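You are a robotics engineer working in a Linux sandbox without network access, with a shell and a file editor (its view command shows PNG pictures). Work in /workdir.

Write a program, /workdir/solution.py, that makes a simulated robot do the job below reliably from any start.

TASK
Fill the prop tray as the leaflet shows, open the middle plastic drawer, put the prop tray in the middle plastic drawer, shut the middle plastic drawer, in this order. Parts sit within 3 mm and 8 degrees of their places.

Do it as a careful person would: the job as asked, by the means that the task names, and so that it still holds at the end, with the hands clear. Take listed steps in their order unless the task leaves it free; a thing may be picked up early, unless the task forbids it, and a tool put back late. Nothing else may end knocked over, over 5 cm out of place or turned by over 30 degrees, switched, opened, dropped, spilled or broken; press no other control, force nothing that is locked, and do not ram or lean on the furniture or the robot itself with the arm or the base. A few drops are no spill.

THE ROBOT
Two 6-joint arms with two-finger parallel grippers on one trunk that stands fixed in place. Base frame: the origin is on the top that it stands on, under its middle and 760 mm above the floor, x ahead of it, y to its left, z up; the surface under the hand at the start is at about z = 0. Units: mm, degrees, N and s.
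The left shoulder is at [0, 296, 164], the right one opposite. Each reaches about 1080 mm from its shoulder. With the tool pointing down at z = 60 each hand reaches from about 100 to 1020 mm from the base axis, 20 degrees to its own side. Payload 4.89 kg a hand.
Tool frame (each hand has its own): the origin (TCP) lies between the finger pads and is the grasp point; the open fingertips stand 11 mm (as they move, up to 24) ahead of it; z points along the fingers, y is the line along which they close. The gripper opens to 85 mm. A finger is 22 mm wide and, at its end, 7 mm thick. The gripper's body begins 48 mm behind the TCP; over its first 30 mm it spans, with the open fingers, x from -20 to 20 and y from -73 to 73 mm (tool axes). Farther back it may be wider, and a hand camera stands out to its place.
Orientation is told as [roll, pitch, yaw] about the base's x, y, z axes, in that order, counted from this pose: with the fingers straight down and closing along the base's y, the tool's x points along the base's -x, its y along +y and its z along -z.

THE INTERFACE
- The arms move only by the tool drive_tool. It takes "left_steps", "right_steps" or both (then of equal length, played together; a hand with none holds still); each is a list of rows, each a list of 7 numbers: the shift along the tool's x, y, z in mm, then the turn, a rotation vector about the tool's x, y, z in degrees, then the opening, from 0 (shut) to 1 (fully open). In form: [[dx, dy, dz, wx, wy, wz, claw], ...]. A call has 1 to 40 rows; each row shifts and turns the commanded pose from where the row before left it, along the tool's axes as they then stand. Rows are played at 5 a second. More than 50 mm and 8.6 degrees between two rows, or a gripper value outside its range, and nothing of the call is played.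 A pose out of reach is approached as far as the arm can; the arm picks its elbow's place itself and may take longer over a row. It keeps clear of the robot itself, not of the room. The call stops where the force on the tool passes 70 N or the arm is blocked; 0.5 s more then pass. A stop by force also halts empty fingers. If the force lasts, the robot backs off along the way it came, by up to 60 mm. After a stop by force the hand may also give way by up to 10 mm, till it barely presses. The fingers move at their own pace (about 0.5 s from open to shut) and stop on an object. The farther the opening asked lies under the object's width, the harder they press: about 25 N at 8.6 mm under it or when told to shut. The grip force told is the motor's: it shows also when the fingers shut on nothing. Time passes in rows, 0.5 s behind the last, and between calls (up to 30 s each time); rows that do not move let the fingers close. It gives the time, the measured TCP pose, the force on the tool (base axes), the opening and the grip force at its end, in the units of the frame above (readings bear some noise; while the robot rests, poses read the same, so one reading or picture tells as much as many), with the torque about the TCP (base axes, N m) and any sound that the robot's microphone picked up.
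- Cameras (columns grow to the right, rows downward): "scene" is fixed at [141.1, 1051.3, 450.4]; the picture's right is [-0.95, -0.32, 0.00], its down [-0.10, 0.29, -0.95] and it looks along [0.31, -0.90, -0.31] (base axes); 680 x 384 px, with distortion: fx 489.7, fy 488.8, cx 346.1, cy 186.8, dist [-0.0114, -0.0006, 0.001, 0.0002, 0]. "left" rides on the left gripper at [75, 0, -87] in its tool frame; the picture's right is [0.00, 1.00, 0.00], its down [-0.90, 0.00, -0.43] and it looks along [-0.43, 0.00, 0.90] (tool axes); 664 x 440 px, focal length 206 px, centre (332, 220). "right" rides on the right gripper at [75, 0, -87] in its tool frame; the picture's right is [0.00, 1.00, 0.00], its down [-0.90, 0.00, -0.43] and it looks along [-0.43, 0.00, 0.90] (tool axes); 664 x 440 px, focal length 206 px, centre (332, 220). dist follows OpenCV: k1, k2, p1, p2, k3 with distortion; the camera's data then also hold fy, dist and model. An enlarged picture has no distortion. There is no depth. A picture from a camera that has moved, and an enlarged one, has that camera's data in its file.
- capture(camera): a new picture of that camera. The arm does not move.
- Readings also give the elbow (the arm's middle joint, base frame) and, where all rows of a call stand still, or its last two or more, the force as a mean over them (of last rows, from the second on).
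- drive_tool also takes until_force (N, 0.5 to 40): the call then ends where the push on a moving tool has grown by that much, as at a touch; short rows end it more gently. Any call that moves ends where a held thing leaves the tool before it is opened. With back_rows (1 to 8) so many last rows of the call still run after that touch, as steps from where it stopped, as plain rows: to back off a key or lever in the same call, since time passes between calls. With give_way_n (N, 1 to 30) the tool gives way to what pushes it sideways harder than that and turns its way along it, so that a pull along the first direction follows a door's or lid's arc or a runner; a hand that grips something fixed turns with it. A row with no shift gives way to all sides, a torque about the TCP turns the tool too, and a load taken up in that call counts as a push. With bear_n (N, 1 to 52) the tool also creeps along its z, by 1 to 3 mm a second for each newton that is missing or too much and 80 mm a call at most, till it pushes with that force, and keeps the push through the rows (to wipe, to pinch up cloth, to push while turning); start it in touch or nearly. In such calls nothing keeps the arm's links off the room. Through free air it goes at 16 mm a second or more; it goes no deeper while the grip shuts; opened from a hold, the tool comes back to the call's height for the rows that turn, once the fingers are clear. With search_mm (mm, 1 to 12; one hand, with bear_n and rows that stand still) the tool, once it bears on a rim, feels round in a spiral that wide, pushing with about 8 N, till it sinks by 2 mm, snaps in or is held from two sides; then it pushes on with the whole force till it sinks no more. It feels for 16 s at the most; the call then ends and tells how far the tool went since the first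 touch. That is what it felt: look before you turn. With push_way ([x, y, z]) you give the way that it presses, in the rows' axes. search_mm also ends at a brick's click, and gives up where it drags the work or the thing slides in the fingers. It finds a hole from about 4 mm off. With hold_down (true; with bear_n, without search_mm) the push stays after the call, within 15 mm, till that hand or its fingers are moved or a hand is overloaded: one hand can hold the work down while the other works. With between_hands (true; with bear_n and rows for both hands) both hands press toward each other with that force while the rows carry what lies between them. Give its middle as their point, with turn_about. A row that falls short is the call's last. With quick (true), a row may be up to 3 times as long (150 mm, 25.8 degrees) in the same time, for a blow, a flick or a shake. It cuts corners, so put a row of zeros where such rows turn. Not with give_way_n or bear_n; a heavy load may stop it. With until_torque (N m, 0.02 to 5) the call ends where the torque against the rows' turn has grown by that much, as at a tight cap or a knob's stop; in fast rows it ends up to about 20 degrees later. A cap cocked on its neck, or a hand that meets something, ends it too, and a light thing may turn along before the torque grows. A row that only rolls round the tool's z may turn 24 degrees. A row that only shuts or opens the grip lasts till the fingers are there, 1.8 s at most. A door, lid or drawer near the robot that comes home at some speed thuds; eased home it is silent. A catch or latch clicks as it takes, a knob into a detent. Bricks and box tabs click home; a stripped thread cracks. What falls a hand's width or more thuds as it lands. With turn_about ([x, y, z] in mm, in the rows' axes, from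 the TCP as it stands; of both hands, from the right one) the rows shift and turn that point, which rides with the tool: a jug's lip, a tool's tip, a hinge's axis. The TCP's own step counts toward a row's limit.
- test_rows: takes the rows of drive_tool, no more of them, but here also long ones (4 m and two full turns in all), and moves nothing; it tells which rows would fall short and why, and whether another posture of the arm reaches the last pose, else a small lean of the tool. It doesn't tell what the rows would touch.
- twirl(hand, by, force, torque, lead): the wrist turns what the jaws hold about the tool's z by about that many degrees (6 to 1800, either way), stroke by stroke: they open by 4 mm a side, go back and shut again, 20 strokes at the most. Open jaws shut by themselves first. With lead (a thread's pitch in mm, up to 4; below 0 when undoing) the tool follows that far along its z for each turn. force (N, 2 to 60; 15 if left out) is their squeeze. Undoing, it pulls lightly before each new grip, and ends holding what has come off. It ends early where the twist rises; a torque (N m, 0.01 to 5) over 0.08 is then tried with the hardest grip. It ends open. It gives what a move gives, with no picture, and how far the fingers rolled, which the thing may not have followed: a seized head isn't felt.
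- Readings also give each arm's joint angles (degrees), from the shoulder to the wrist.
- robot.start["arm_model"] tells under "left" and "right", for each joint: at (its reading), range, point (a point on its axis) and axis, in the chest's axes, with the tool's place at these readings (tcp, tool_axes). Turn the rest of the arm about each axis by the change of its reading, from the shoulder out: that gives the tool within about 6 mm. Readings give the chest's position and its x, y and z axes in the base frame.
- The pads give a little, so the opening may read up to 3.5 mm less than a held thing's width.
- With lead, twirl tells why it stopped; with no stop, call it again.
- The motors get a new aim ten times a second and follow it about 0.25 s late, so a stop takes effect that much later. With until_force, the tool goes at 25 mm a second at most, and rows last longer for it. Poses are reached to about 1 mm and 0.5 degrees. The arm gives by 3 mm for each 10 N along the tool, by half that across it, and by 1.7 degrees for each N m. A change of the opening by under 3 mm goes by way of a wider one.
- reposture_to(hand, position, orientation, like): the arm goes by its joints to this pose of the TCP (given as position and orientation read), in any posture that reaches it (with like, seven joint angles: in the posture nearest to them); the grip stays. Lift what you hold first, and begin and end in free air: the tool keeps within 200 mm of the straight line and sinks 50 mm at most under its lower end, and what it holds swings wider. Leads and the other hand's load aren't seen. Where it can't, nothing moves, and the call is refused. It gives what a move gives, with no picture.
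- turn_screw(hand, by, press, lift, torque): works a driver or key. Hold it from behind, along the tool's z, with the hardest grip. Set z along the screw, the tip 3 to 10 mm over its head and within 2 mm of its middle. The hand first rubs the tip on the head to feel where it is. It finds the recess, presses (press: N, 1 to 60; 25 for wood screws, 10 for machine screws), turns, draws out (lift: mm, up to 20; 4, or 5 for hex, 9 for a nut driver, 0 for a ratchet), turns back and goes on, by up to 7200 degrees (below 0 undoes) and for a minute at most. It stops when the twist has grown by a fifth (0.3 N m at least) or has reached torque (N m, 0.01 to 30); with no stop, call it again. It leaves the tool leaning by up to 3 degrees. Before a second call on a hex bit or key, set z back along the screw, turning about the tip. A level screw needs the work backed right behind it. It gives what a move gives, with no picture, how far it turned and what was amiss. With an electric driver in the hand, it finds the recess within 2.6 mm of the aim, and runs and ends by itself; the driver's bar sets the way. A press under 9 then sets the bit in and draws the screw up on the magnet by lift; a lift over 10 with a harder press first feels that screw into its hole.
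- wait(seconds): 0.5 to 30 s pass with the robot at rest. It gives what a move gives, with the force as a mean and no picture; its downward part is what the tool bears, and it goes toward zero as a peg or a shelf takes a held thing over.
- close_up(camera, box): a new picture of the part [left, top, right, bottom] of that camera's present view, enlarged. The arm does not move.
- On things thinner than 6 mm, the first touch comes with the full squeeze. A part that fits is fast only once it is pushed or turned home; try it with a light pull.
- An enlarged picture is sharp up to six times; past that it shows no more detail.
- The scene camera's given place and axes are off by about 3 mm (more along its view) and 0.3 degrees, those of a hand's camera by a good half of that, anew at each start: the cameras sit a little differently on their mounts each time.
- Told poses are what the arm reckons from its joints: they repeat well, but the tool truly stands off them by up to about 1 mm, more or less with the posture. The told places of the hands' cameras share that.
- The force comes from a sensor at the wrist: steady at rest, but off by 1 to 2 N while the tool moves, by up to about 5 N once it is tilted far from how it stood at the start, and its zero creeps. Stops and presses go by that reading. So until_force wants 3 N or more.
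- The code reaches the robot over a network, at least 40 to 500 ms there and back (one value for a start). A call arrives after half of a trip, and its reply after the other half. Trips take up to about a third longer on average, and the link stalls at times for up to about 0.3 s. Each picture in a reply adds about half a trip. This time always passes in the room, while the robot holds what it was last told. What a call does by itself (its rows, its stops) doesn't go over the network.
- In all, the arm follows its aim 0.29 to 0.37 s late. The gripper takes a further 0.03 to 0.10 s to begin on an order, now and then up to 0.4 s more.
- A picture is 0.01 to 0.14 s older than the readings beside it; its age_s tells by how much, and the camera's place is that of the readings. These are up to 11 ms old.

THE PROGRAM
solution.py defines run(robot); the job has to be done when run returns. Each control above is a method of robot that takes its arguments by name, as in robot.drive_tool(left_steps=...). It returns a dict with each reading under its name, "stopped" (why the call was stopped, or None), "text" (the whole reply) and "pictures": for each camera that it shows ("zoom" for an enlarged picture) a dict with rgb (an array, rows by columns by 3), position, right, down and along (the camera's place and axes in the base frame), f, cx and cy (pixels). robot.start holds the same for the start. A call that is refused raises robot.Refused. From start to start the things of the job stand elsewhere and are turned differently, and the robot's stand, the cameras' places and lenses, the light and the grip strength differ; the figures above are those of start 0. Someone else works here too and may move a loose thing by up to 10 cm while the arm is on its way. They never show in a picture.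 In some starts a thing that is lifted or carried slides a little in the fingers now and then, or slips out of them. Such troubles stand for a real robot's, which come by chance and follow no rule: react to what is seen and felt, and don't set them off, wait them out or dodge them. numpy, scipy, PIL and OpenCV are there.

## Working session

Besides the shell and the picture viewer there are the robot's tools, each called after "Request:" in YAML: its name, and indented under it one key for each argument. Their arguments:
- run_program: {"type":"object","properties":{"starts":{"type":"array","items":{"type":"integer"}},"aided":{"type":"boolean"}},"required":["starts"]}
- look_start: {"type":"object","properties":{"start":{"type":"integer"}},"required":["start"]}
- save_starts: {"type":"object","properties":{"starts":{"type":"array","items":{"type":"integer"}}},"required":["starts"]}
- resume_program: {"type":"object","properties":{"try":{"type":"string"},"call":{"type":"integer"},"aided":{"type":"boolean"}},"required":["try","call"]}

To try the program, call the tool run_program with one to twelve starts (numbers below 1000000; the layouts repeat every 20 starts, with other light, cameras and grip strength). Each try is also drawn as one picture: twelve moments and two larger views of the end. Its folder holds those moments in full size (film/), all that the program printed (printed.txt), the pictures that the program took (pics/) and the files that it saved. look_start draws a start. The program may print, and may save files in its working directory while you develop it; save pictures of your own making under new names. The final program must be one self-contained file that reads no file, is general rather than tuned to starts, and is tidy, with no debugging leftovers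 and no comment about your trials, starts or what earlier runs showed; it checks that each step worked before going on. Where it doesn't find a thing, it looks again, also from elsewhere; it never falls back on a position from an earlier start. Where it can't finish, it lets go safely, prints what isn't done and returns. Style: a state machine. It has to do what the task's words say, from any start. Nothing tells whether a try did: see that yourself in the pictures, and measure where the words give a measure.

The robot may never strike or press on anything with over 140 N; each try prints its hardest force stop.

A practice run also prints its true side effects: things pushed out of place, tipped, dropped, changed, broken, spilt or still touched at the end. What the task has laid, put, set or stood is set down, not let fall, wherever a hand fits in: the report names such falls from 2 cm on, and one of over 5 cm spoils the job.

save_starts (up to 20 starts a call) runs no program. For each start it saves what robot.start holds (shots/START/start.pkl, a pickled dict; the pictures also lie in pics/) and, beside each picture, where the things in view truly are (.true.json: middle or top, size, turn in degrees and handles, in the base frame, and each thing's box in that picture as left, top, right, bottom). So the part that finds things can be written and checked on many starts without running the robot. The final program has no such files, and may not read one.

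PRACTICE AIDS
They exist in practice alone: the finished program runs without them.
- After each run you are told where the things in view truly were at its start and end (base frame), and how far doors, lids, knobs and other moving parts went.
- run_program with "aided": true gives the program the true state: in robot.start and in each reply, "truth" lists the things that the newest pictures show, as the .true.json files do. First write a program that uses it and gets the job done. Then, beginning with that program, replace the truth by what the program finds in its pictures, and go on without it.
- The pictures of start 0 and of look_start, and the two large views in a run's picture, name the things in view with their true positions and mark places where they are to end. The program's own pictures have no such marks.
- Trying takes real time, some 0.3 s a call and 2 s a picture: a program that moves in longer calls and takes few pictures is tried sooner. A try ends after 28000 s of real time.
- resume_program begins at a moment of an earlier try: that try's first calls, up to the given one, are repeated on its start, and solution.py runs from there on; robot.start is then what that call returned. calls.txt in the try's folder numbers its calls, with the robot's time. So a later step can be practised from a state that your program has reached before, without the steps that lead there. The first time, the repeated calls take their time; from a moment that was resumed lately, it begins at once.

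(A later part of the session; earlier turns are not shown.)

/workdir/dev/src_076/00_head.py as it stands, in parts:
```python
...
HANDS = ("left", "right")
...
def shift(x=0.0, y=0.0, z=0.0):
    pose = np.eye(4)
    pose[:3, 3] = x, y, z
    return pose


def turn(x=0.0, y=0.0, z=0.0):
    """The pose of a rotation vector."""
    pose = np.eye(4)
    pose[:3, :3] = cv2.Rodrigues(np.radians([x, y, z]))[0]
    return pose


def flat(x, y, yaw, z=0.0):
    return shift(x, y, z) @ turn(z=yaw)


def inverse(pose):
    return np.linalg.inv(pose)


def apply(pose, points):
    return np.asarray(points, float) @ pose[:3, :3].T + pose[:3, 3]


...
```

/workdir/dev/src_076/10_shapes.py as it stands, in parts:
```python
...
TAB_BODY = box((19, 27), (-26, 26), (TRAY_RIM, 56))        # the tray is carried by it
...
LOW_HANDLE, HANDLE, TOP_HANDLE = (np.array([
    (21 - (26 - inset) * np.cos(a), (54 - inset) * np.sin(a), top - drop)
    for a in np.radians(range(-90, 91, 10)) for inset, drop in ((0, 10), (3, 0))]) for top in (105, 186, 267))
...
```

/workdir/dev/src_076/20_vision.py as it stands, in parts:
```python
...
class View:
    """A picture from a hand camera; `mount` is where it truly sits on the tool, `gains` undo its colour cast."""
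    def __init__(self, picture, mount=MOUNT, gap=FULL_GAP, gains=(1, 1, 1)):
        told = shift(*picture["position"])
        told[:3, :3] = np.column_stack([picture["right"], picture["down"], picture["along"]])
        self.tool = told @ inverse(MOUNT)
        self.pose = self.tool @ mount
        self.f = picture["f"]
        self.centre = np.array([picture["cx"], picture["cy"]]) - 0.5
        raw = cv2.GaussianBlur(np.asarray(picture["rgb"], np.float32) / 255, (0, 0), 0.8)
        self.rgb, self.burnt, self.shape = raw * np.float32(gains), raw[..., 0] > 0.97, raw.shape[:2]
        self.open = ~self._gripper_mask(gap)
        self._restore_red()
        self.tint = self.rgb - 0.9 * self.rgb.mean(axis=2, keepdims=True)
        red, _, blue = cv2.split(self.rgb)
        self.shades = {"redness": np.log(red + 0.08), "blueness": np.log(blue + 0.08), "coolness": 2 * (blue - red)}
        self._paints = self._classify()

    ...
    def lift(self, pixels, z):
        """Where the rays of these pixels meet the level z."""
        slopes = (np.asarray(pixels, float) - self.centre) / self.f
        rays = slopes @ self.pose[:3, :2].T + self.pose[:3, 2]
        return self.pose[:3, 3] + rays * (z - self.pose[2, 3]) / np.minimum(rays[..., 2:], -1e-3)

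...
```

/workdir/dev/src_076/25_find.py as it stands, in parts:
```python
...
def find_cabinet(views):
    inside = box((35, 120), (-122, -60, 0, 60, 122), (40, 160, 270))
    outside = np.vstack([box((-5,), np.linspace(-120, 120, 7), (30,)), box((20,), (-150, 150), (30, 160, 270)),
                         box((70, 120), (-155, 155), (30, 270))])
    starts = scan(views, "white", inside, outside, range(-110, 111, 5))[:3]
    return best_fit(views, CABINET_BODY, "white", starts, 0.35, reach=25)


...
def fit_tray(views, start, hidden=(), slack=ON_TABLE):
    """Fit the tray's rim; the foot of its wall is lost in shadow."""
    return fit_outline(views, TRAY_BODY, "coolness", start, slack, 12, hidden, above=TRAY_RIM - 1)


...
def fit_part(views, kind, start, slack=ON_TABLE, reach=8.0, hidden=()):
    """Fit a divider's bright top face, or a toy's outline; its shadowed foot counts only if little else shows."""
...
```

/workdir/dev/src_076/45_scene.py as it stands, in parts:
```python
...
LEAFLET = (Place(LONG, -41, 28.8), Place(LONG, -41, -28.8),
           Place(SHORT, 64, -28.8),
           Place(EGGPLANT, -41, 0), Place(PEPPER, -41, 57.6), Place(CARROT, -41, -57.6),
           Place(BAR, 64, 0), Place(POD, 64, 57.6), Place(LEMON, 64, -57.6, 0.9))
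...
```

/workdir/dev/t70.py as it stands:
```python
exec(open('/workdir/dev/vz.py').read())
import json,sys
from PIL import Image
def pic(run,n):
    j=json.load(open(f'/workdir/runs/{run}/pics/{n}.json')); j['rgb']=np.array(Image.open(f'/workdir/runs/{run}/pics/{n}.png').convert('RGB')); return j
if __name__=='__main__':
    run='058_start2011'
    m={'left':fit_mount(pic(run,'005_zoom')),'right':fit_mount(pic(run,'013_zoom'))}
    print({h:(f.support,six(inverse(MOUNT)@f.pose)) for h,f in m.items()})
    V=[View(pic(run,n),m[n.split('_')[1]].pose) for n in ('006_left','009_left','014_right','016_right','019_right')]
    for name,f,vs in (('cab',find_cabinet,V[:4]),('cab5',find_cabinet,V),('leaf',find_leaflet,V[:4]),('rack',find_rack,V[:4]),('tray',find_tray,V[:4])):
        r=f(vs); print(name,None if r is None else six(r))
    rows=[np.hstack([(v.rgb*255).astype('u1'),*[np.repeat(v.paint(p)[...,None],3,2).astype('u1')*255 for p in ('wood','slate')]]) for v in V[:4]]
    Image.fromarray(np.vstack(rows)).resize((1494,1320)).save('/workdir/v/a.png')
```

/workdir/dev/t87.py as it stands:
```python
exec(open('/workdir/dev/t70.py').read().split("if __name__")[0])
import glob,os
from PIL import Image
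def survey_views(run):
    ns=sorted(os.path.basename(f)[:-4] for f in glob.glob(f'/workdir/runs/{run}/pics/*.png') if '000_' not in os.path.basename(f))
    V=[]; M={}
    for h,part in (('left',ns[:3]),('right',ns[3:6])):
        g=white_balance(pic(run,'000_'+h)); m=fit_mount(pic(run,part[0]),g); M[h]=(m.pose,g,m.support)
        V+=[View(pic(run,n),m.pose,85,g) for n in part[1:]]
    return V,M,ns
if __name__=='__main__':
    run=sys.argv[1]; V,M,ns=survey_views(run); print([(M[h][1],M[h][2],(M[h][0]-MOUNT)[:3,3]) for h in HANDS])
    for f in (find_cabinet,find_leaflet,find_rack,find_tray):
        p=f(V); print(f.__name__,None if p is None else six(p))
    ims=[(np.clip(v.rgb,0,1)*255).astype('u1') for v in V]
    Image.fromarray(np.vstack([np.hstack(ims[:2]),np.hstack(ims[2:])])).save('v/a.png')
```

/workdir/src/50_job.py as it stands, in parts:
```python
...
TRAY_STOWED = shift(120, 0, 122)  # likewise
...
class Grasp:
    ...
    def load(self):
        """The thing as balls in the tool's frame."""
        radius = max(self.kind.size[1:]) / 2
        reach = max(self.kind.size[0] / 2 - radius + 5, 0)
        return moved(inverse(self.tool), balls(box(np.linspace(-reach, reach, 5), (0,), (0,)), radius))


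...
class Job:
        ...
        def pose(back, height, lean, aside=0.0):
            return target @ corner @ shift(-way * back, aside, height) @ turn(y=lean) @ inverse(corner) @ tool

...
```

View /workdir/v/b.png

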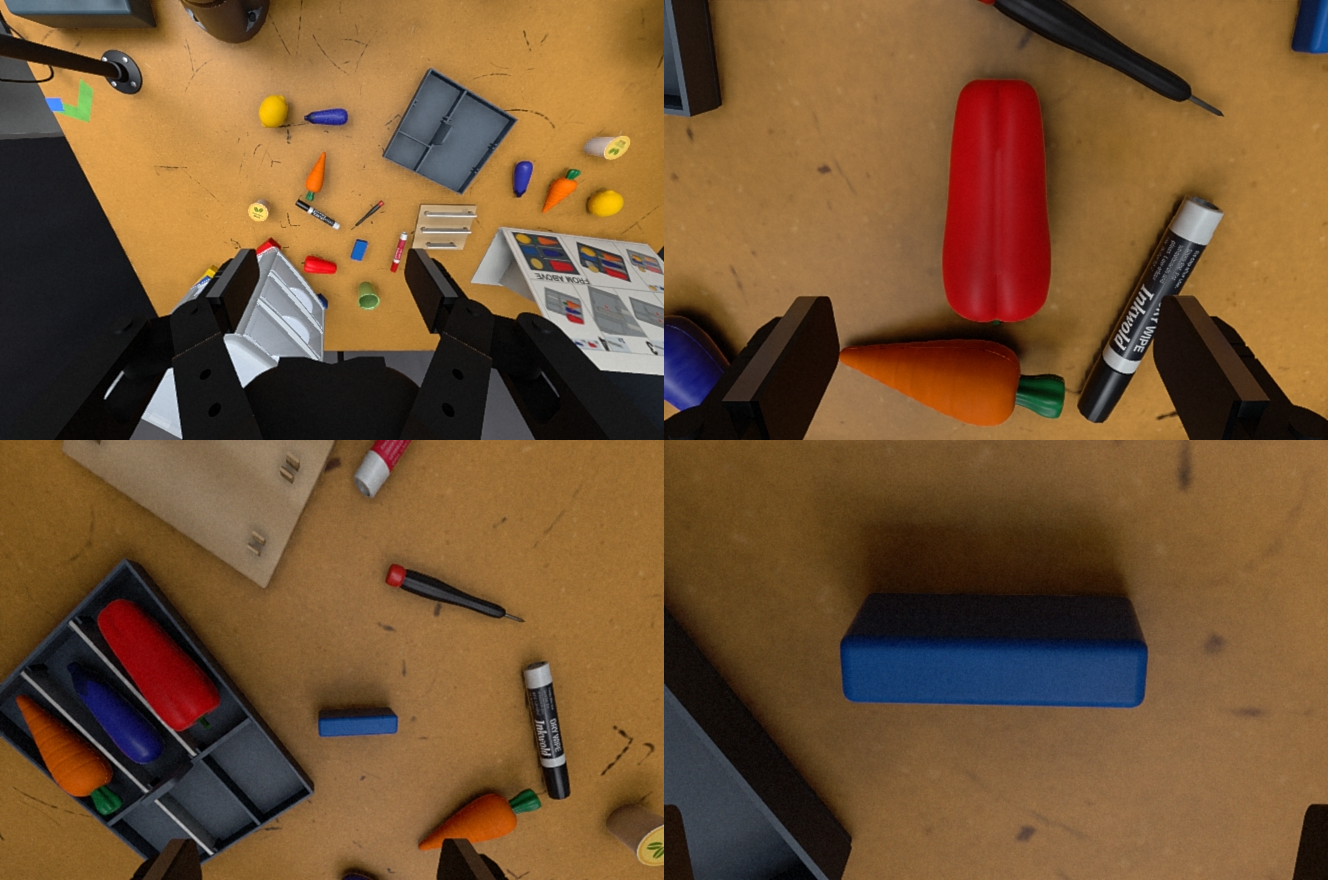

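```bash
cd /workdir && cat > dev/t95.py <<'EOF'
exec(open('/workdir/dev/t87.py').read().split("if __name__==")[0])
run='076_start7008'
for n,px in (('014_right',[(382,202),(354,226)]),('161_zoom',[(986-664,0),(1223-664,116)]),('224_zoom',[(388,573-440),(524,621-440)])):
    a,b=View(pic(run,n)).lift(px,6); print(n,a[:2].round(),b[:2].round(),np.degrees(np.arctan2(*(b-a)[1::-1])).round())
run='076_start7001'; V,M,ns=survey_views(run)
for n in ('280_zoom','298_zoom','319_zoom'):
  for h in HANDS:
    v=View(pic(run,n),M[h][0],85,M[h][1]); z=122 if n[0]=='3' else 0
    c=v.lift([332,220],z+15); best=max((fit_tray([v],flat(c[0]+dx,c[1]+dy,yaw,z)) for yaw in ([-126] if z else [-82]) for dx in (-15,0,15) for dy in (-15,0,15)),key=lambda f:f.support)
    tall=[apply(best.pose@pl.pose,1.1*pl.kind.points) for pl in LEAFLET if pl.kind.size[2]>35]; best=fit_tray([v],best.pose,tall)
    print(n,h,round(best.support,2),[(pl.kind.name[:4],six(inverse(best.pose@pl.pose)@fit_part([v],pl.kind,best.pose@pl.pose,reach=12,hidden=[apply(best.pose,TAB_BODY)]).pose)[:2].round(1).tolist()) for pl in LEAFLET[3:]])
EOF
python3 dev/t95.py; python3 - <<'EOF'
import numpy as np
for a in (-126.5,-126,-125.5):
  r=np.radians(a); R=np.array([[np.cos(r),np.sin(r)],[-np.sin(r),np.cos(r)]])
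  print(a,[(k,(R@(np.array(p)-(693,-571))-q).round(1).tolist()) for k,p,q in (('L',(694,-522),(-41,-28.8)),('L',(741,-556),(-41,28.8)),('S',(632,-607),(64,-28.8)),('E',(717,-539),(-41,0)),('P',(763,-572),(-41,57.6)),('C',(669,-507),(-41,-57.6)),('B',(655,-624),(64,0)),('O',(702,-658),(64,57.6)),('M',(611,-590),(64,-57.6)))])
EOF
```

```text
014_right [ 445. -112.] [ 512. -179.] -45.0
161_zoom [ 448. -120.] [ 527. -187.] -40.0
224_zoom [505. -89.] [ 532. -195.] -75.0
280_zoom left 0.59 [('eggp', [1.4, -1.3]), ('pepp', [2.0, -2.6]), ('carr', [2.7, -0.2]), ('wood', [0.5, -1.4]), ('coff', [0.7, -2.2]), ('lemo', [-0.1, 1.5])]
280_zoom right 1.0 [('eggp', [-0.2, -0.1]), ('pepp', [0.0, -0.4]), ('carr', [0.6, 0.1]), ('wood', [0.3, -0.0]), ('coff', [0.3, 0.0]), ('lemo', [-0.2, 1.5])]
298_zoom left 0.64 [('eggp', [-1.6, -1.5]), ('pepp', [-1.1, -2.7]), ('carr', [-0.3, -0.1]), ('wood', [-2.2, -1.5]), ('coff', [-2.1, -2.0]), ('lemo', [-3.1, 1.4])]
298_zoom right 1.0 [('eggp', [-0.4, -0.3]), ('pepp', [-0.6, -0.7]), ('carr', [0.8, 0.3]), ('wood', [0.6, 0.0]), ('coff', [0.4, 0.1]), ('lemo', [-0.1, 1.4])]
319_zoom left 0.54 [('eggp', [-0.3, -1.4]), ('pepp', [0.2, -2.7]), ('carr', [1.9, -0.1]), ('wood', [-1.3, -1.5]), ('coff', [-1.4, -1.7]), ('lemo', [-2.9, 1.4])]
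319_zoom right 0.89 [('eggp', [0.8, -0.2]), ('pepp', [0.6, -0.7]), ('carr', [3.0, 0.3]), ('wood', [1.5, 0.0]), ('coff', [1.1, 0.5]), ('lemo', [-0.1, 1.4])]
-126.5 [('L', [1.0, 0.5]), ('L', [0.4, 0.9]), ('S', [1.2, 1.2]), ('E', [1.0, 0.3]), ('P', [0.2, -0.7]), ('C', [3.8, 0.2]), ('B', [1.2, 1.0]), ('O', [0.6, 1.4]), ('M', [0.0, 3.0])]
-126 [('L', [0.8, 0.8]), ('L', [0.7, 1.2]), ('S', [1.0, 0.6]), ('E', [1.0, 0.6]), ('P', [0.7, -0.4]), ('C', [3.3, 0.6]), ('B', [1.2, 0.4]), ('O', [1.1, 0.8]), ('M', [-0.4, 2.4])]
-125.5 [('L', [0.5, 1.2]), ('L', [0.9, 1.6]), ('S', [0.7, 0.0]), ('E', [1.0, 1.0]), ('P', [1.2, -0.0]), ('C', [2.8, 0.9]), ('B', [1.2, -0.2]), ('O', [1.6, 0.2]), ('M', [-0.9, 1.9])]
```

```bash
cd /workdir && cat > dev/t96.py <<'EOF'
# offsets as seen in the last close-up of the stowed tray, for unaided runs
exec(open('/workdir/dev/t87.py').read().split("if __name__==")[0])
from multiprocessing import Pool
cv2.setNumThreads(1)
def one(run):
  try:
    V,M,ns=survey_views(run)
    def aim(n):
        j=json.load(open(f'runs/{run}/pics/{n}.json')); return j['position'][2]
    n=[n for n in ns if n.endswith('zoom') and abs(aim(n)-369)<6][-1]; k=ns.index(n)
    full=[m for m in ns[k:] if not m.endswith('zoom')][0]; h=full.split('_')[1]
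    cab=find_cabinet([*V,View(pic(run,full),M[h][0],85,M[h][1])]); R=[]
    for h in HANDS:
        v=View(pic(run,n),M[h][0],85,M[h][1]); t=cab@shift(-204)@TRAY_STOWED@turn(z=-90)
        hid=lambda t:[*(apply(t@pl.pose,1.1*pl.kind.points) for pl in LEAFLET if pl.kind.size[2]>35),apply(cab,TOP_HANDLE)]
        f=fit_tray([v],t,hid(t)); f=fit_tray([v],f.pose,hid(f.pose))
        P=[fit_part([v],pl.kind,f.pose@pl.pose,reach=12,hidden=[apply(f.pose,TAB_BODY),apply(cab,TOP_HANDLE)]) for pl in LEAFLET[3:]]
        R.append((f.support+np.mean([p.support for p in P])+0.02*(h=='right'),h,f.support,np.array([six(inverse(f.pose@pl.pose)@p.pose)[:2] for pl,p in zip(LEAFLET[3:],P)])))
    return (run,*max(R,key=lambda r:r[0])[1:])
  except Exception as e: return None
runs=[d[5:] for p in sys.argv[1:] for d in sorted(glob.glob(f'runs/{p}_start*'))]
A=[r for r in Pool(2).map(one,runs) if r]; np.set_printoptions(precision=1,floatmode='fixed',sign=' ')
print('egg pep car bar pod lem')
for r in A:
    if np.hypot(*r[3].T).max()>1.8: print(r[0],r[1][0],round(r[2],2),r[3].ravel())
X=np.array([r[3].ravel() for r in A]); print(len(X),'mean',X.mean(0)); print('   std',X.std(0))
EOF
time python3 dev/t96.py 071 072 073 076
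```

```text
egg pep car bar pod lem
071_start5003 r 0.86 [-0.7 -0.1 -1.2 -0.5 -1.6  1.0  0.2 -0.2 -1.0 -1.4  0.1  1.3]
071_start5004 r 0.98 [-1.0 -0.3 -0.2 -0.6 -0.1 -0.6 -0.3 -0.3 -0.7 -1.8  0.2  0.4]
071_start5008 r 0.97 [ 0.3 -0.9  1.0  0.5  0.4  0.9 -1.8 -0.6  0.8  0.7 -0.1  1.0]
072_start5010 r 0.99 [ 0.2  0.6  0.5  0.2 -0.5  1.7  0.8  0.7  0.8  0.6  0.3  1.8]
072_start5014 r 0.75 [-0.4 -0.4  1.1 -1.0 -0.5 -0.0  0.3 -0.1  0.4 -2.5 -0.4 -0.1]
072_start5015 r 0.85 [ 0.4 -0.4  0.9 -0.1  0.4  1.4  0.3  0.6  0.2  0.4  1.8 -1.6]
072_start5016 l 0.86 [-0.2 -1.7 -1.3 -1.7 -0.7 -0.1 -1.6 -0.9 -1.4 -1.6 -1.2 -0.6]
072_start5019 r 0.88 [-0.3 -1.4  1.3 -0.4  0.2  0.1 -0.3 -0.8  1.5 -1.5  0.8  0.2]
073_start6000 r 0.98 [ 0.2 -1.8 -1.0 -1.4 -0.5 -0.6  0.4 -0.7  1.0 -0.1  0.5  1.3]
073_start6002 r 0.62 [ 1.7  0.6 -0.9  2.0  0.6 -1.0  2.9  2.4  3.0  2.7  2.2  0.6]
073_start6004 r 1.0 [-0.0  0.2  0.5  0.2 -0.3 -0.1  1.2 -0.5 -0.2 -1.9  0.1  1.2]
076_start7001 r 0.89 [ 0.8 -0.2  0.5 -0.7  3.0  0.3  1.5  0.0  1.1  0.5 -0.1  1.4]
076_start7006 r 0.99 [ 1.5 -0.8 -0.1  0.1  0.8 -0.2 -0.4 -0.9 -0.4 -2.5  1.6  1.4]
076_start7010 r 0.92 [-0.8 -0.0 -0.1 -0.3 -0.5 -0.2  1.7 -1.0 -0.1 -0.8  1.1  0.9]
41 mean [ 0.1 -0.4  0.1 -0.1 -0.2  0.1  0.3 -0.1  0.1 -0.4  0.3  0.8]
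   std [ 0.7  0.7  0.8  0.7  0.8  0.6  0.9  0.8  0.8  1.0  0.7  0.7]
real	0m44.276s
user	1m15.885s
sys	0m0.910s
```

```bash
cd /workdir && cmp solution.py dev/final_076.py && echo same && wc -l solution.py && grep -n "print(" solution.py && grep -nE "open\(|pickle|truth|np\.load|imread|imwrite|\.save\(" solution.py; ls
```

```text
same
2143 solution.py
1273:                print(f"{state.name}: {str(trouble).split(';')[0]}")
1285:        print("Not done: " + "; ".join(undone) if undone else "The job is done.")
build.sh
chk.py
cmp.py
dev
fin.py
held.py
inhand.py
intray.py
last.py
lg.sh
mont.py
pics
roll.py
runs
shots
slides.py
solution.py
src
st.sh
start0
summ.py
sv.py
tl.py
trayerr.py
v
```

```bash
cd /workdir && sed -n 1,330p solution.py
```

```text
"""Fill the prop tray as the leaflet shows and put it away in the middle drawer.

Units are mm, degrees, N and s.  A pose is a 4 x 4 matrix in the robot's base frame.
"""
import functools
import itertools
from dataclasses import dataclass, replace
from enum import Enum, auto

import cv2
import numpy as np
from scipy import ndimage
from scipy.spatial import ConvexHull
from scipy.spatial.transform import Rotation

HANDS = ("left", "right")
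OTHER = {"left": "right", "right": "left"}
SIDE = {"left": 1, "right": -1}
UP = np.array([0.0, 0.0, 1.0])


class Trouble(Exception):
    """A step did not work out."""


# ---------------------------------------------------------------- poses

def shift(x=0.0, y=0.0, z=0.0):
    pose = np.eye(4)
    pose[:3, 3] = x, y, z
    return pose


def turn(x=0.0, y=0.0, z=0.0):
    """The pose of a rotation vector."""
    pose = np.eye(4)
    pose[:3, :3] = cv2.Rodrigues(np.radians([x, y, z]))[0]
    return pose


def flat(x, y, yaw, z=0.0):
    return shift(x, y, z) @ turn(z=yaw)


def inverse(pose):
    return np.linalg.inv(pose)


def apply(pose, points):
    return np.asarray(points, float) @ pose[:3, :3].T + pose[:3, 3]


def yaw_of(pose):
    return float(np.degrees(np.arctan2(pose[1, 0], pose[0, 0])))


def rotation_of(pose):
    return Rotation.from_matrix(pose[:3, :3]).as_rotvec(degrees=True)


def wrap(angle, period=360.0):
    return (angle + period / 2) % period - period / 2


def length(vector):
    return float(np.linalg.norm(vector))


def unit(vector):
    return np.asarray(vector, float) / max(length(vector), 1e-9)


def at_height(pose, z):
    return shift(z=z - pose[2, 3]) @ pose


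def apart(first, second):
    return length(first[:3, 3] - second[:3, 3])


def askew(first, second):
    return length(rotation_of(inverse(first) @ second))


def lies_over(pose, points, x, y):
    """Whether points lie over a rectangle that reaches so far to each side of a pose."""
    return (np.abs(apply(inverse(pose), points)[..., :2]) < (x, y)).all(axis=-1)


DOWN = turn(y=180)  # the tool with its fingers straight down, closing along y


# ---------------------------------------------------------------- the things of the job

def box(xs, ys, zs):
    return np.array(list(itertools.product(xs, ys, zs)), float).reshape(-1, 3)


def block(long, wide, high):
    return box((-long / 2, long / 2), (-wide / 2, wide / 2), (-high / 2, high / 2))


def lathe(*profile):
    """Points on a body turned about its x axis, from (x, radius) pairs."""
    angles = np.linspace(0, 2 * np.pi, 36, endpoint=False)
    return np.array([(x, r * np.cos(a), r * np.sin(a)) for x, r in profile for a in angles])


def lying(pitch, *hulls):
    """A tapered body as it lies: its axis rises toward the thick end."""
    return tuple(apply(shift(20) @ turn(y=-pitch) @ shift(-20), hull) for hull in hulls)


def upright(*profile):
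    """Points on a body turned about its z axis, from (z, radius) pairs."""
    return lathe(*profile)[:, [1, 2, 0]]


@dataclass(frozen=True, eq=False)
class Kind:
    """A kind of thing.  Its frame sits in its middle, with x along it and z up."""
    name: str
    size: tuple
    paint: str           # the colour class that shows it (see View.paint)
    hulls: tuple         # convex pieces that make up its outline
    period: float = 360  # it looks the same after a turn by this much about z
    grip_x: float = 0.0  # where along it the fingers take it
    grip_z: float = 0.0  # how high over its middle the fingertips end
    width: float = 0.0   # its width there
    settle: float = 0.0  # how far it settles along x when it is let go, since its thin end droops in the fingers

    @property
    def points(self):
        return np.vstack(self.hulls)

    @property
    def body(self):
        """Its points and the ground under them."""
        return np.vstack([self.points, self.points * (1, 1, 0) - self.size[2] / 2 * UP])


LONG = Kind("long divider", (123, 3, 20), "white", (block(123, 3, 20),), 180, 0, -4, 3)
SHORT = Kind("short divider", (77, 3, 20), "white", (block(77, 3, 20),), 180, 0, -4, 3)
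PEPPER = Kind("pepper", (102, 45, 45), "red", lying(
    4.8, lathe((-50.5, 4), (-49.7, 9), (-48.3, 11.8), (-46.3, 13.7), (-41, 15.8), (-33, 17.2), (-17, 18.9),
               (-2, 20.3), (14, 22.5), (21.5, 23.1), (29, 22.8), (37, 21), (39.5, 18.8), (41.5, 14))),
    360, 6, -3.5, 42.6)
EGGPLANT = Kind("eggplant", (91, 32, 31), "violet", lying(
    4.1, lathe((-38, 5), (-35, 7.5), (-28, 10.2), (-14, 12.2), (0, 13.7), (21, 15.5), (28, 15.4), (35, 14.4),
               (38.2, 13.8), (40.7, 12.1), (42.7, 9.8), (44.2, 5.8), (45.2, 1)),
    lathe((-45.3, 2.5), (-44, 3.8), (-38, 5))),
    360, 16, -2.5, 31.3, -1.8)
CARROT = Kind("carrot", (114, 40, 40), "carrot", lying(
    12.7, lathe((-59.3, 0.6), (-58.3, 2.2), (-56.8, 3.2), (-54.8, 4.1), (-28, 11), (-9, 15.6), (0, 17.7),
                (9, 19.2), (19, 20), (24, 19.1), (28, 17.8), (32, 14), (34, 10)),
    lathe((34, 6), (40, 7), (50, 10.2), (54, 9.5), (57, 5))),
    360, 16, -3, 40, -1.8)
LEMON = Kind("lemon", (70, 51, 51), "yellow", (
    lathe((-31, 7.8), (-28.5, 12), (-25.5, 15.8), (-20.5, 19.8), (-15.5, 22.5), (-10, 24.1), (-5, 25),
          (0, 25.3), (5, 25), (10, 24.1), (15.5, 22.5), (20.5, 19.8), (25.5, 15.6), (28.5, 11.7), (31, 7.8)),
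    lathe((-35, 1), (-34.3, 3.8), (-33, 5.8), (-31, 7.8), (31, 7.8), (33, 5.8), (34.3, 3.8), (35, 1))),
    180, 0, -5, 51)
BAR = Kind("wooden bar", (62, 32, 15), "blue", (
    np.vstack([block(61.8, 31.8, 10), block(60.3, 30.3, 13.4), block(57, 27, 15)]),), 180, 0, 2.5, 32)
POD = Kind("coffee pod", (46, 46, 44), "lid", (upright((22, 22.6)),), 1, 0, 0, 45)
DIVIDERS = (LONG, SHORT)
BULKY = (PEPPER, CARROT, POD, LEMON)  # they stand high enough out of their cells to be taken out again
TOPPLED = {kind: Kind(kind.name, (kind.size[0], 20, 3), "white", (block(kind.size[0], 20, 3),), 180, 0, -1, 20)
           for kind in DIVIDERS}  # dividers that lie on their side
STRIPS = (*DIVIDERS, *TOPPLED.values())
TOPPLED[BAR] = Kind(BAR.name, (62, 15, 32), "blue", (BAR.points[:, (0, 2, 1)],), 180, 0, 0, 15)
TOPPLED[POD] = Kind(POD.name, (46, 38, 40), "cup", tuple(
    apply(turn(y=83), hull) for hull in (upright((-22, 16.5), (22, 21)), POD.points)), 360, 0, 0, 41)
UPTURNED = Kind(POD.name, POD.size, "pale", (upright((-22, 21), (22, 17.4)), upright((-22, 22.8))), 1, 0, -6, 39)
RIGHTING = {TOPPLED[BAR]: shift(z=1) @ turn(x=35),  # from there it tips onto its face
            TOPPLED[POD]: shift(z=-1) @ turn(y=-83),
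            UPTURNED: shift(z=1) @ turn(y=-83)}     # it is laid on its side first

TRAY_FLOOR, TRAY_RIM, RACK_TOP = 4.0, 22.0, 12.0
TRAY_BODY = (box((-106, 106), (-88, 88), (0, TRAY_RIM)),)  # its frame lies in its underside
TAB_BODY = box((19, 27), (-26, 26), (TRAY_RIM, 56))        # the tray is carried by it
TRAY_WALLS = (*(box((x - 1.5, x + 1.5), (-88, 88), (0, TRAY_RIM)) for x in (-104.5, 23, 104.5)),
              *(box((x, 106), (y - 1.5, y + 1.5), (0, TRAY_RIM)) for x, y in ((-106, -86.5), (23, 28.8), (-106, 86.5))))
RACK_BODY = (box((-69, 69), (-63.5, 63.5), (0, RACK_TOP)),)
LEAFLET_SHEET = (np.vstack([box((0,), (-212, 212), (0,)), box((153,), (-212, 212), (259,))]),)
LEAFLET_STAND = np.vstack([*LEAFLET_SHEET, box((190,), (-212, 212), (0,))])
CABINET_SHELL = np.array([  # its frame lies on the table under the handles, and x is the way that drawers shut
    (min(x + back, 329), side * max(y - inset, 0), z)
    for x, y in ((16.1, 0), (17.5, 62), (21.8, 124.5), (25.5, 133.2), (34, 137), (317, 137), (329, 124.5))
    for z, back, inset in ((28.6, -1.7, 3.2), (281.8, 0, 0), (287.7, 3.2, 3.2)) for side in (-1, 1)])
LOW_HANDLE, HANDLE, TOP_HANDLE = (np.array([
    (21 - (26 - inset) * np.cos(a), (54 - inset) * np.sin(a), top - drop)
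    for a in np.radians(range(-90, 91, 10)) for inset, drop in ((0, 10), (3, 0))]) for top in (105, 186, 267))
CABINET_BODY = (CABINET_SHELL, LOW_HANDLE, HANDLE, TOP_HANDLE)
DRAWER_RIM = np.array([(x, side * y, 184) for x, y in ((17.9, 108.4), (21.3, 116.3), (29.2, 119.7), (260, 119.7))
                       for side in (-1, 1)])

FULL_GAP = 85.0


def tip_reach(gap):
    """How far the fingertips stand ahead of the TCP: they swing forward as they close."""
    return np.sqrt(57.5 ** 2 - (gap / 2 - 5.5) ** 2) - 33


def finger_pads(gap):
    """The two pads in the tool's frame: plates with rounded tips."""
    tip, corner = tip_reach(gap), 4.7
    edge = [(10.9, tip - 37.5)] + [(10.9 - corner * (1 - np.cos(a)), tip - corner * (1 - np.sin(a)))
                                   for a in np.radians([0, 22.5, 45, 67.5, 90])]
    pad = np.array([(way * x, y, z) for x, z in edge for way in (-1, 1) for y in (gap / 2, gap / 2 + 6.5)])
    return pad, pad * (1, -1, 1)


# ---------------------------------------------------------------- pictures

MOUNT = shift(75, 0, -87.5) @ turn(y=-25.5) @ turn(z=90)  # a hand camera in its tool's frame
LENS_F, LENS_CENTRE = 206.0, np.array([332.0, 220.0])
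TABLE_RED, TABLE_BLUE, WHITE_BLUE = 1.445, 0.465, 0.98  # as parts of their green, where there is no colour cast


def between(values, low, high):
    return (values > low) & (values < high)


class View:
    """A picture from a hand camera; `mount` is where it truly sits on the tool, `gains` undo its colour cast."""

    def __init__(self, picture, mount=MOUNT, gap=FULL_GAP, gains=(1, 1, 1)):
        told = shift(*picture["position"])
        told[:3, :3] = np.column_stack([picture["right"], picture["down"], picture["along"]])
        self.tool = told @ inverse(MOUNT)
        self.pose = self.tool @ mount
        self.f = picture["f"]
        self.centre = np.array([picture["cx"], picture["cy"]]) - 0.5
        raw = cv2.GaussianBlur(np.asarray(picture["rgb"], np.float32) / 255, (0, 0), 0.8)
        self.rgb, self.burnt, self.shape = raw * np.float32(gains), raw[..., 0] > 0.97, raw.shape[:2]
        self.open = ~self._gripper_mask(gap)
        self._restore_red()
        self.tint = self.rgb - 0.9 * self.rgb.mean(axis=2, keepdims=True)
        red, _, blue = cv2.split(self.rgb)
        self.shades = {"redness": np.log(red + 0.08), "blueness": np.log(blue + 0.08), "coolness": 2 * (blue - red)}
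        self._paints = self._classify()

    def project(self, points):
        local = apply(inverse(self.pose), points)
        return self.centre + self.f * local[..., :2] / np.maximum(local[..., 2:], 1.0)

    def lift(self, pixels, z):
        """Where the rays of these pixels meet the level z."""
        slopes = (np.asarray(pixels, float) - self.centre) / self.f
        rays = slopes @ self.pose[:3, :2].T + self.pose[:3, 2]
        return self.pose[:3, 3] + rays * (z - self.pose[2, 3]) / np.minimum(rays[..., 2:], -1e-3)

    def sample(self, image, pixels):
        """Values of an image at an (n, m, 2) or (n, 2) array of pixels; zero outside it."""
        grid = np.asarray(pixels, np.float32)
        if grid.ndim == 2:
            return ndimage.map_coordinates(np.asarray(image, np.float32), grid.T[::-1], order=1)
        return cv2.remap(np.asarray(image, np.float32), grid, None, cv2.INTER_LINEAR)

    def cover(self, hulls, pose=np.eye(4), grow=0):
        """The pixels that these convex pieces cover."""
        mask = np.zeros(self.shape, np.uint8)
        for hull in hulls:
            corners = np.clip(self.project(apply(pose, hull)), -2e4, 2e4)
            polygon = cv2.convexHull(np.round(corners).astype(np.int32))
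            cv2.fillConvexPoly(mask, polygon, 1)
            if grow:
                cv2.polylines(mask, [polygon], True, 1, 2 * int(grow) + 1)
        return mask > 0

    def paint(self, name):
        return self._paints[name]

    def _gripper_mask(self, gap):
        tip, half = tip_reach(gap), gap / 2
        back = np.vstack([box((-8, 8), (half, half + 13), (tip - 7,)), box((-12, 12), (half, half + 16), (tip - 38,))])
        links = np.vstack([box((-20, 20), (half, half + 34), (tip - 39,)), box((-20, 20), (8, 75), (-70,))])
        pieces = [*finger_pads(gap), back, links, back * (1, -1, 1), links * (1, -1, 1),
                  box((-20, 25), (-40, 40), (-54, -70))]
        return self.cover(pieces, self.tool, 2 + self.f / 150)

    def _restore_red(self):
        """Where red is burnt out, take it as high as the green and the blue of the table top nearby imply."""
        red, green, blue = cv2.split(self.rgb)
        plain = between(blue, 0.33 * green, 0.62 * green) & (red > green) & self.open
        implied = self._local_mean(blue + 1.83 * (green - blue), plain, 0.67)
        implied[(green < 0.64 * implied) & (blue < 0.33 * green)] *= 1.22  # a deep orange holds more of it
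        self.rgb[..., 0] = np.where(self.burnt & (blue < 0.85 * green), np.maximum(red, implied), red)

    def _classify(self):
        """Colour classes, judged against the table top nearby, since light and cameras differ."""
        hue, sat, val = cv2.split(cv2.cvtColor(self.rgb, cv2.COLOR_RGB2HSV))
        hue = wrap(hue - 140) + 140
        plain = between(hue, 28.5, 40) & between(sat, 0.5, 0.86) & (val > 0.25) & self.open
        d_hue, d_sat, d_val = (hue - self._local_mean(hue, plain, 33.5), sat - self._local_mean(sat, plain, 0.68),
                               val / self._local_mean(val, plain, 0.67))
        d_hue = np.where(self.burnt & (d_hue > 0), np.maximum(d_hue - 4, 0), d_hue)
        green = between(hue, 62, 175) & (sat > 0.3) & (val > 0.06)
        orange = between(d_hue, -20, -4.5) & (sat > 0.76) & (d_val > 0.4)
        table = between(d_hue, -6.5, 6) & (d_sat > -0.2) & (d_val > 0.25) & ~orange
        lid = between(d_hue, 2.5, 70) & between(sat, 0.25, 0.8) & ((d_val > 1.06) | between(d_hue, 7, 35))
        white = (sat < 0.3) & (d_val > 0.62)
        return {
            "table": table,
            "thing": ~table,
            "carrot": orange | green,
            "red": between(hue, -18, 13) & (sat > 0.55) & (d_val > 0.25),
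            "yellow": between(d_hue, 5, 28) & (sat > 0.8) & (d_val > 0.45),
            "lid": lid,
            "cup": white | between(d_hue, 3, 70) | (between(d_hue, -1, 3) & (d_sat > 0.07)),
            "blue": between(hue, 195, 224) & (sat > 0.55) & (d_val > 0.12),
            "violet": between(hue, 226, 300) & (sat > 0.3) & (val > 0.04),
            "slate": (d_val < 0.92) & ((sat < 0.36) | (between(hue, 160, 226) & (sat < 0.55))),
            "pale": (d_sat < -0.14) & (d_val > 0.5),
            "wood": (d_sat < -0.14) & (d_val > 0.5) & (sat > 0.22),
            "white": white,
            "finger": (sat * d_val < 0.42) & (d_val < 0.75),
        }

    def _local_mean(self, channel, where, usual):
        def spread(image):
            return cv2.GaussianBlur(cv2.resize(image, (83, 55), interpolation=cv2.INTER_AREA), (0, 0), self.f / 50)
        weight = where.astype(np.float32)
        typical = np.median(channel[where]) if where.sum() > 500 else usual
        mean = (spread(channel * weight) + 0.02 * typical) / (spread(weight) + 0.02)
        return cv2.resize(mean.astype(np.float32), self.shape[::-1])
```

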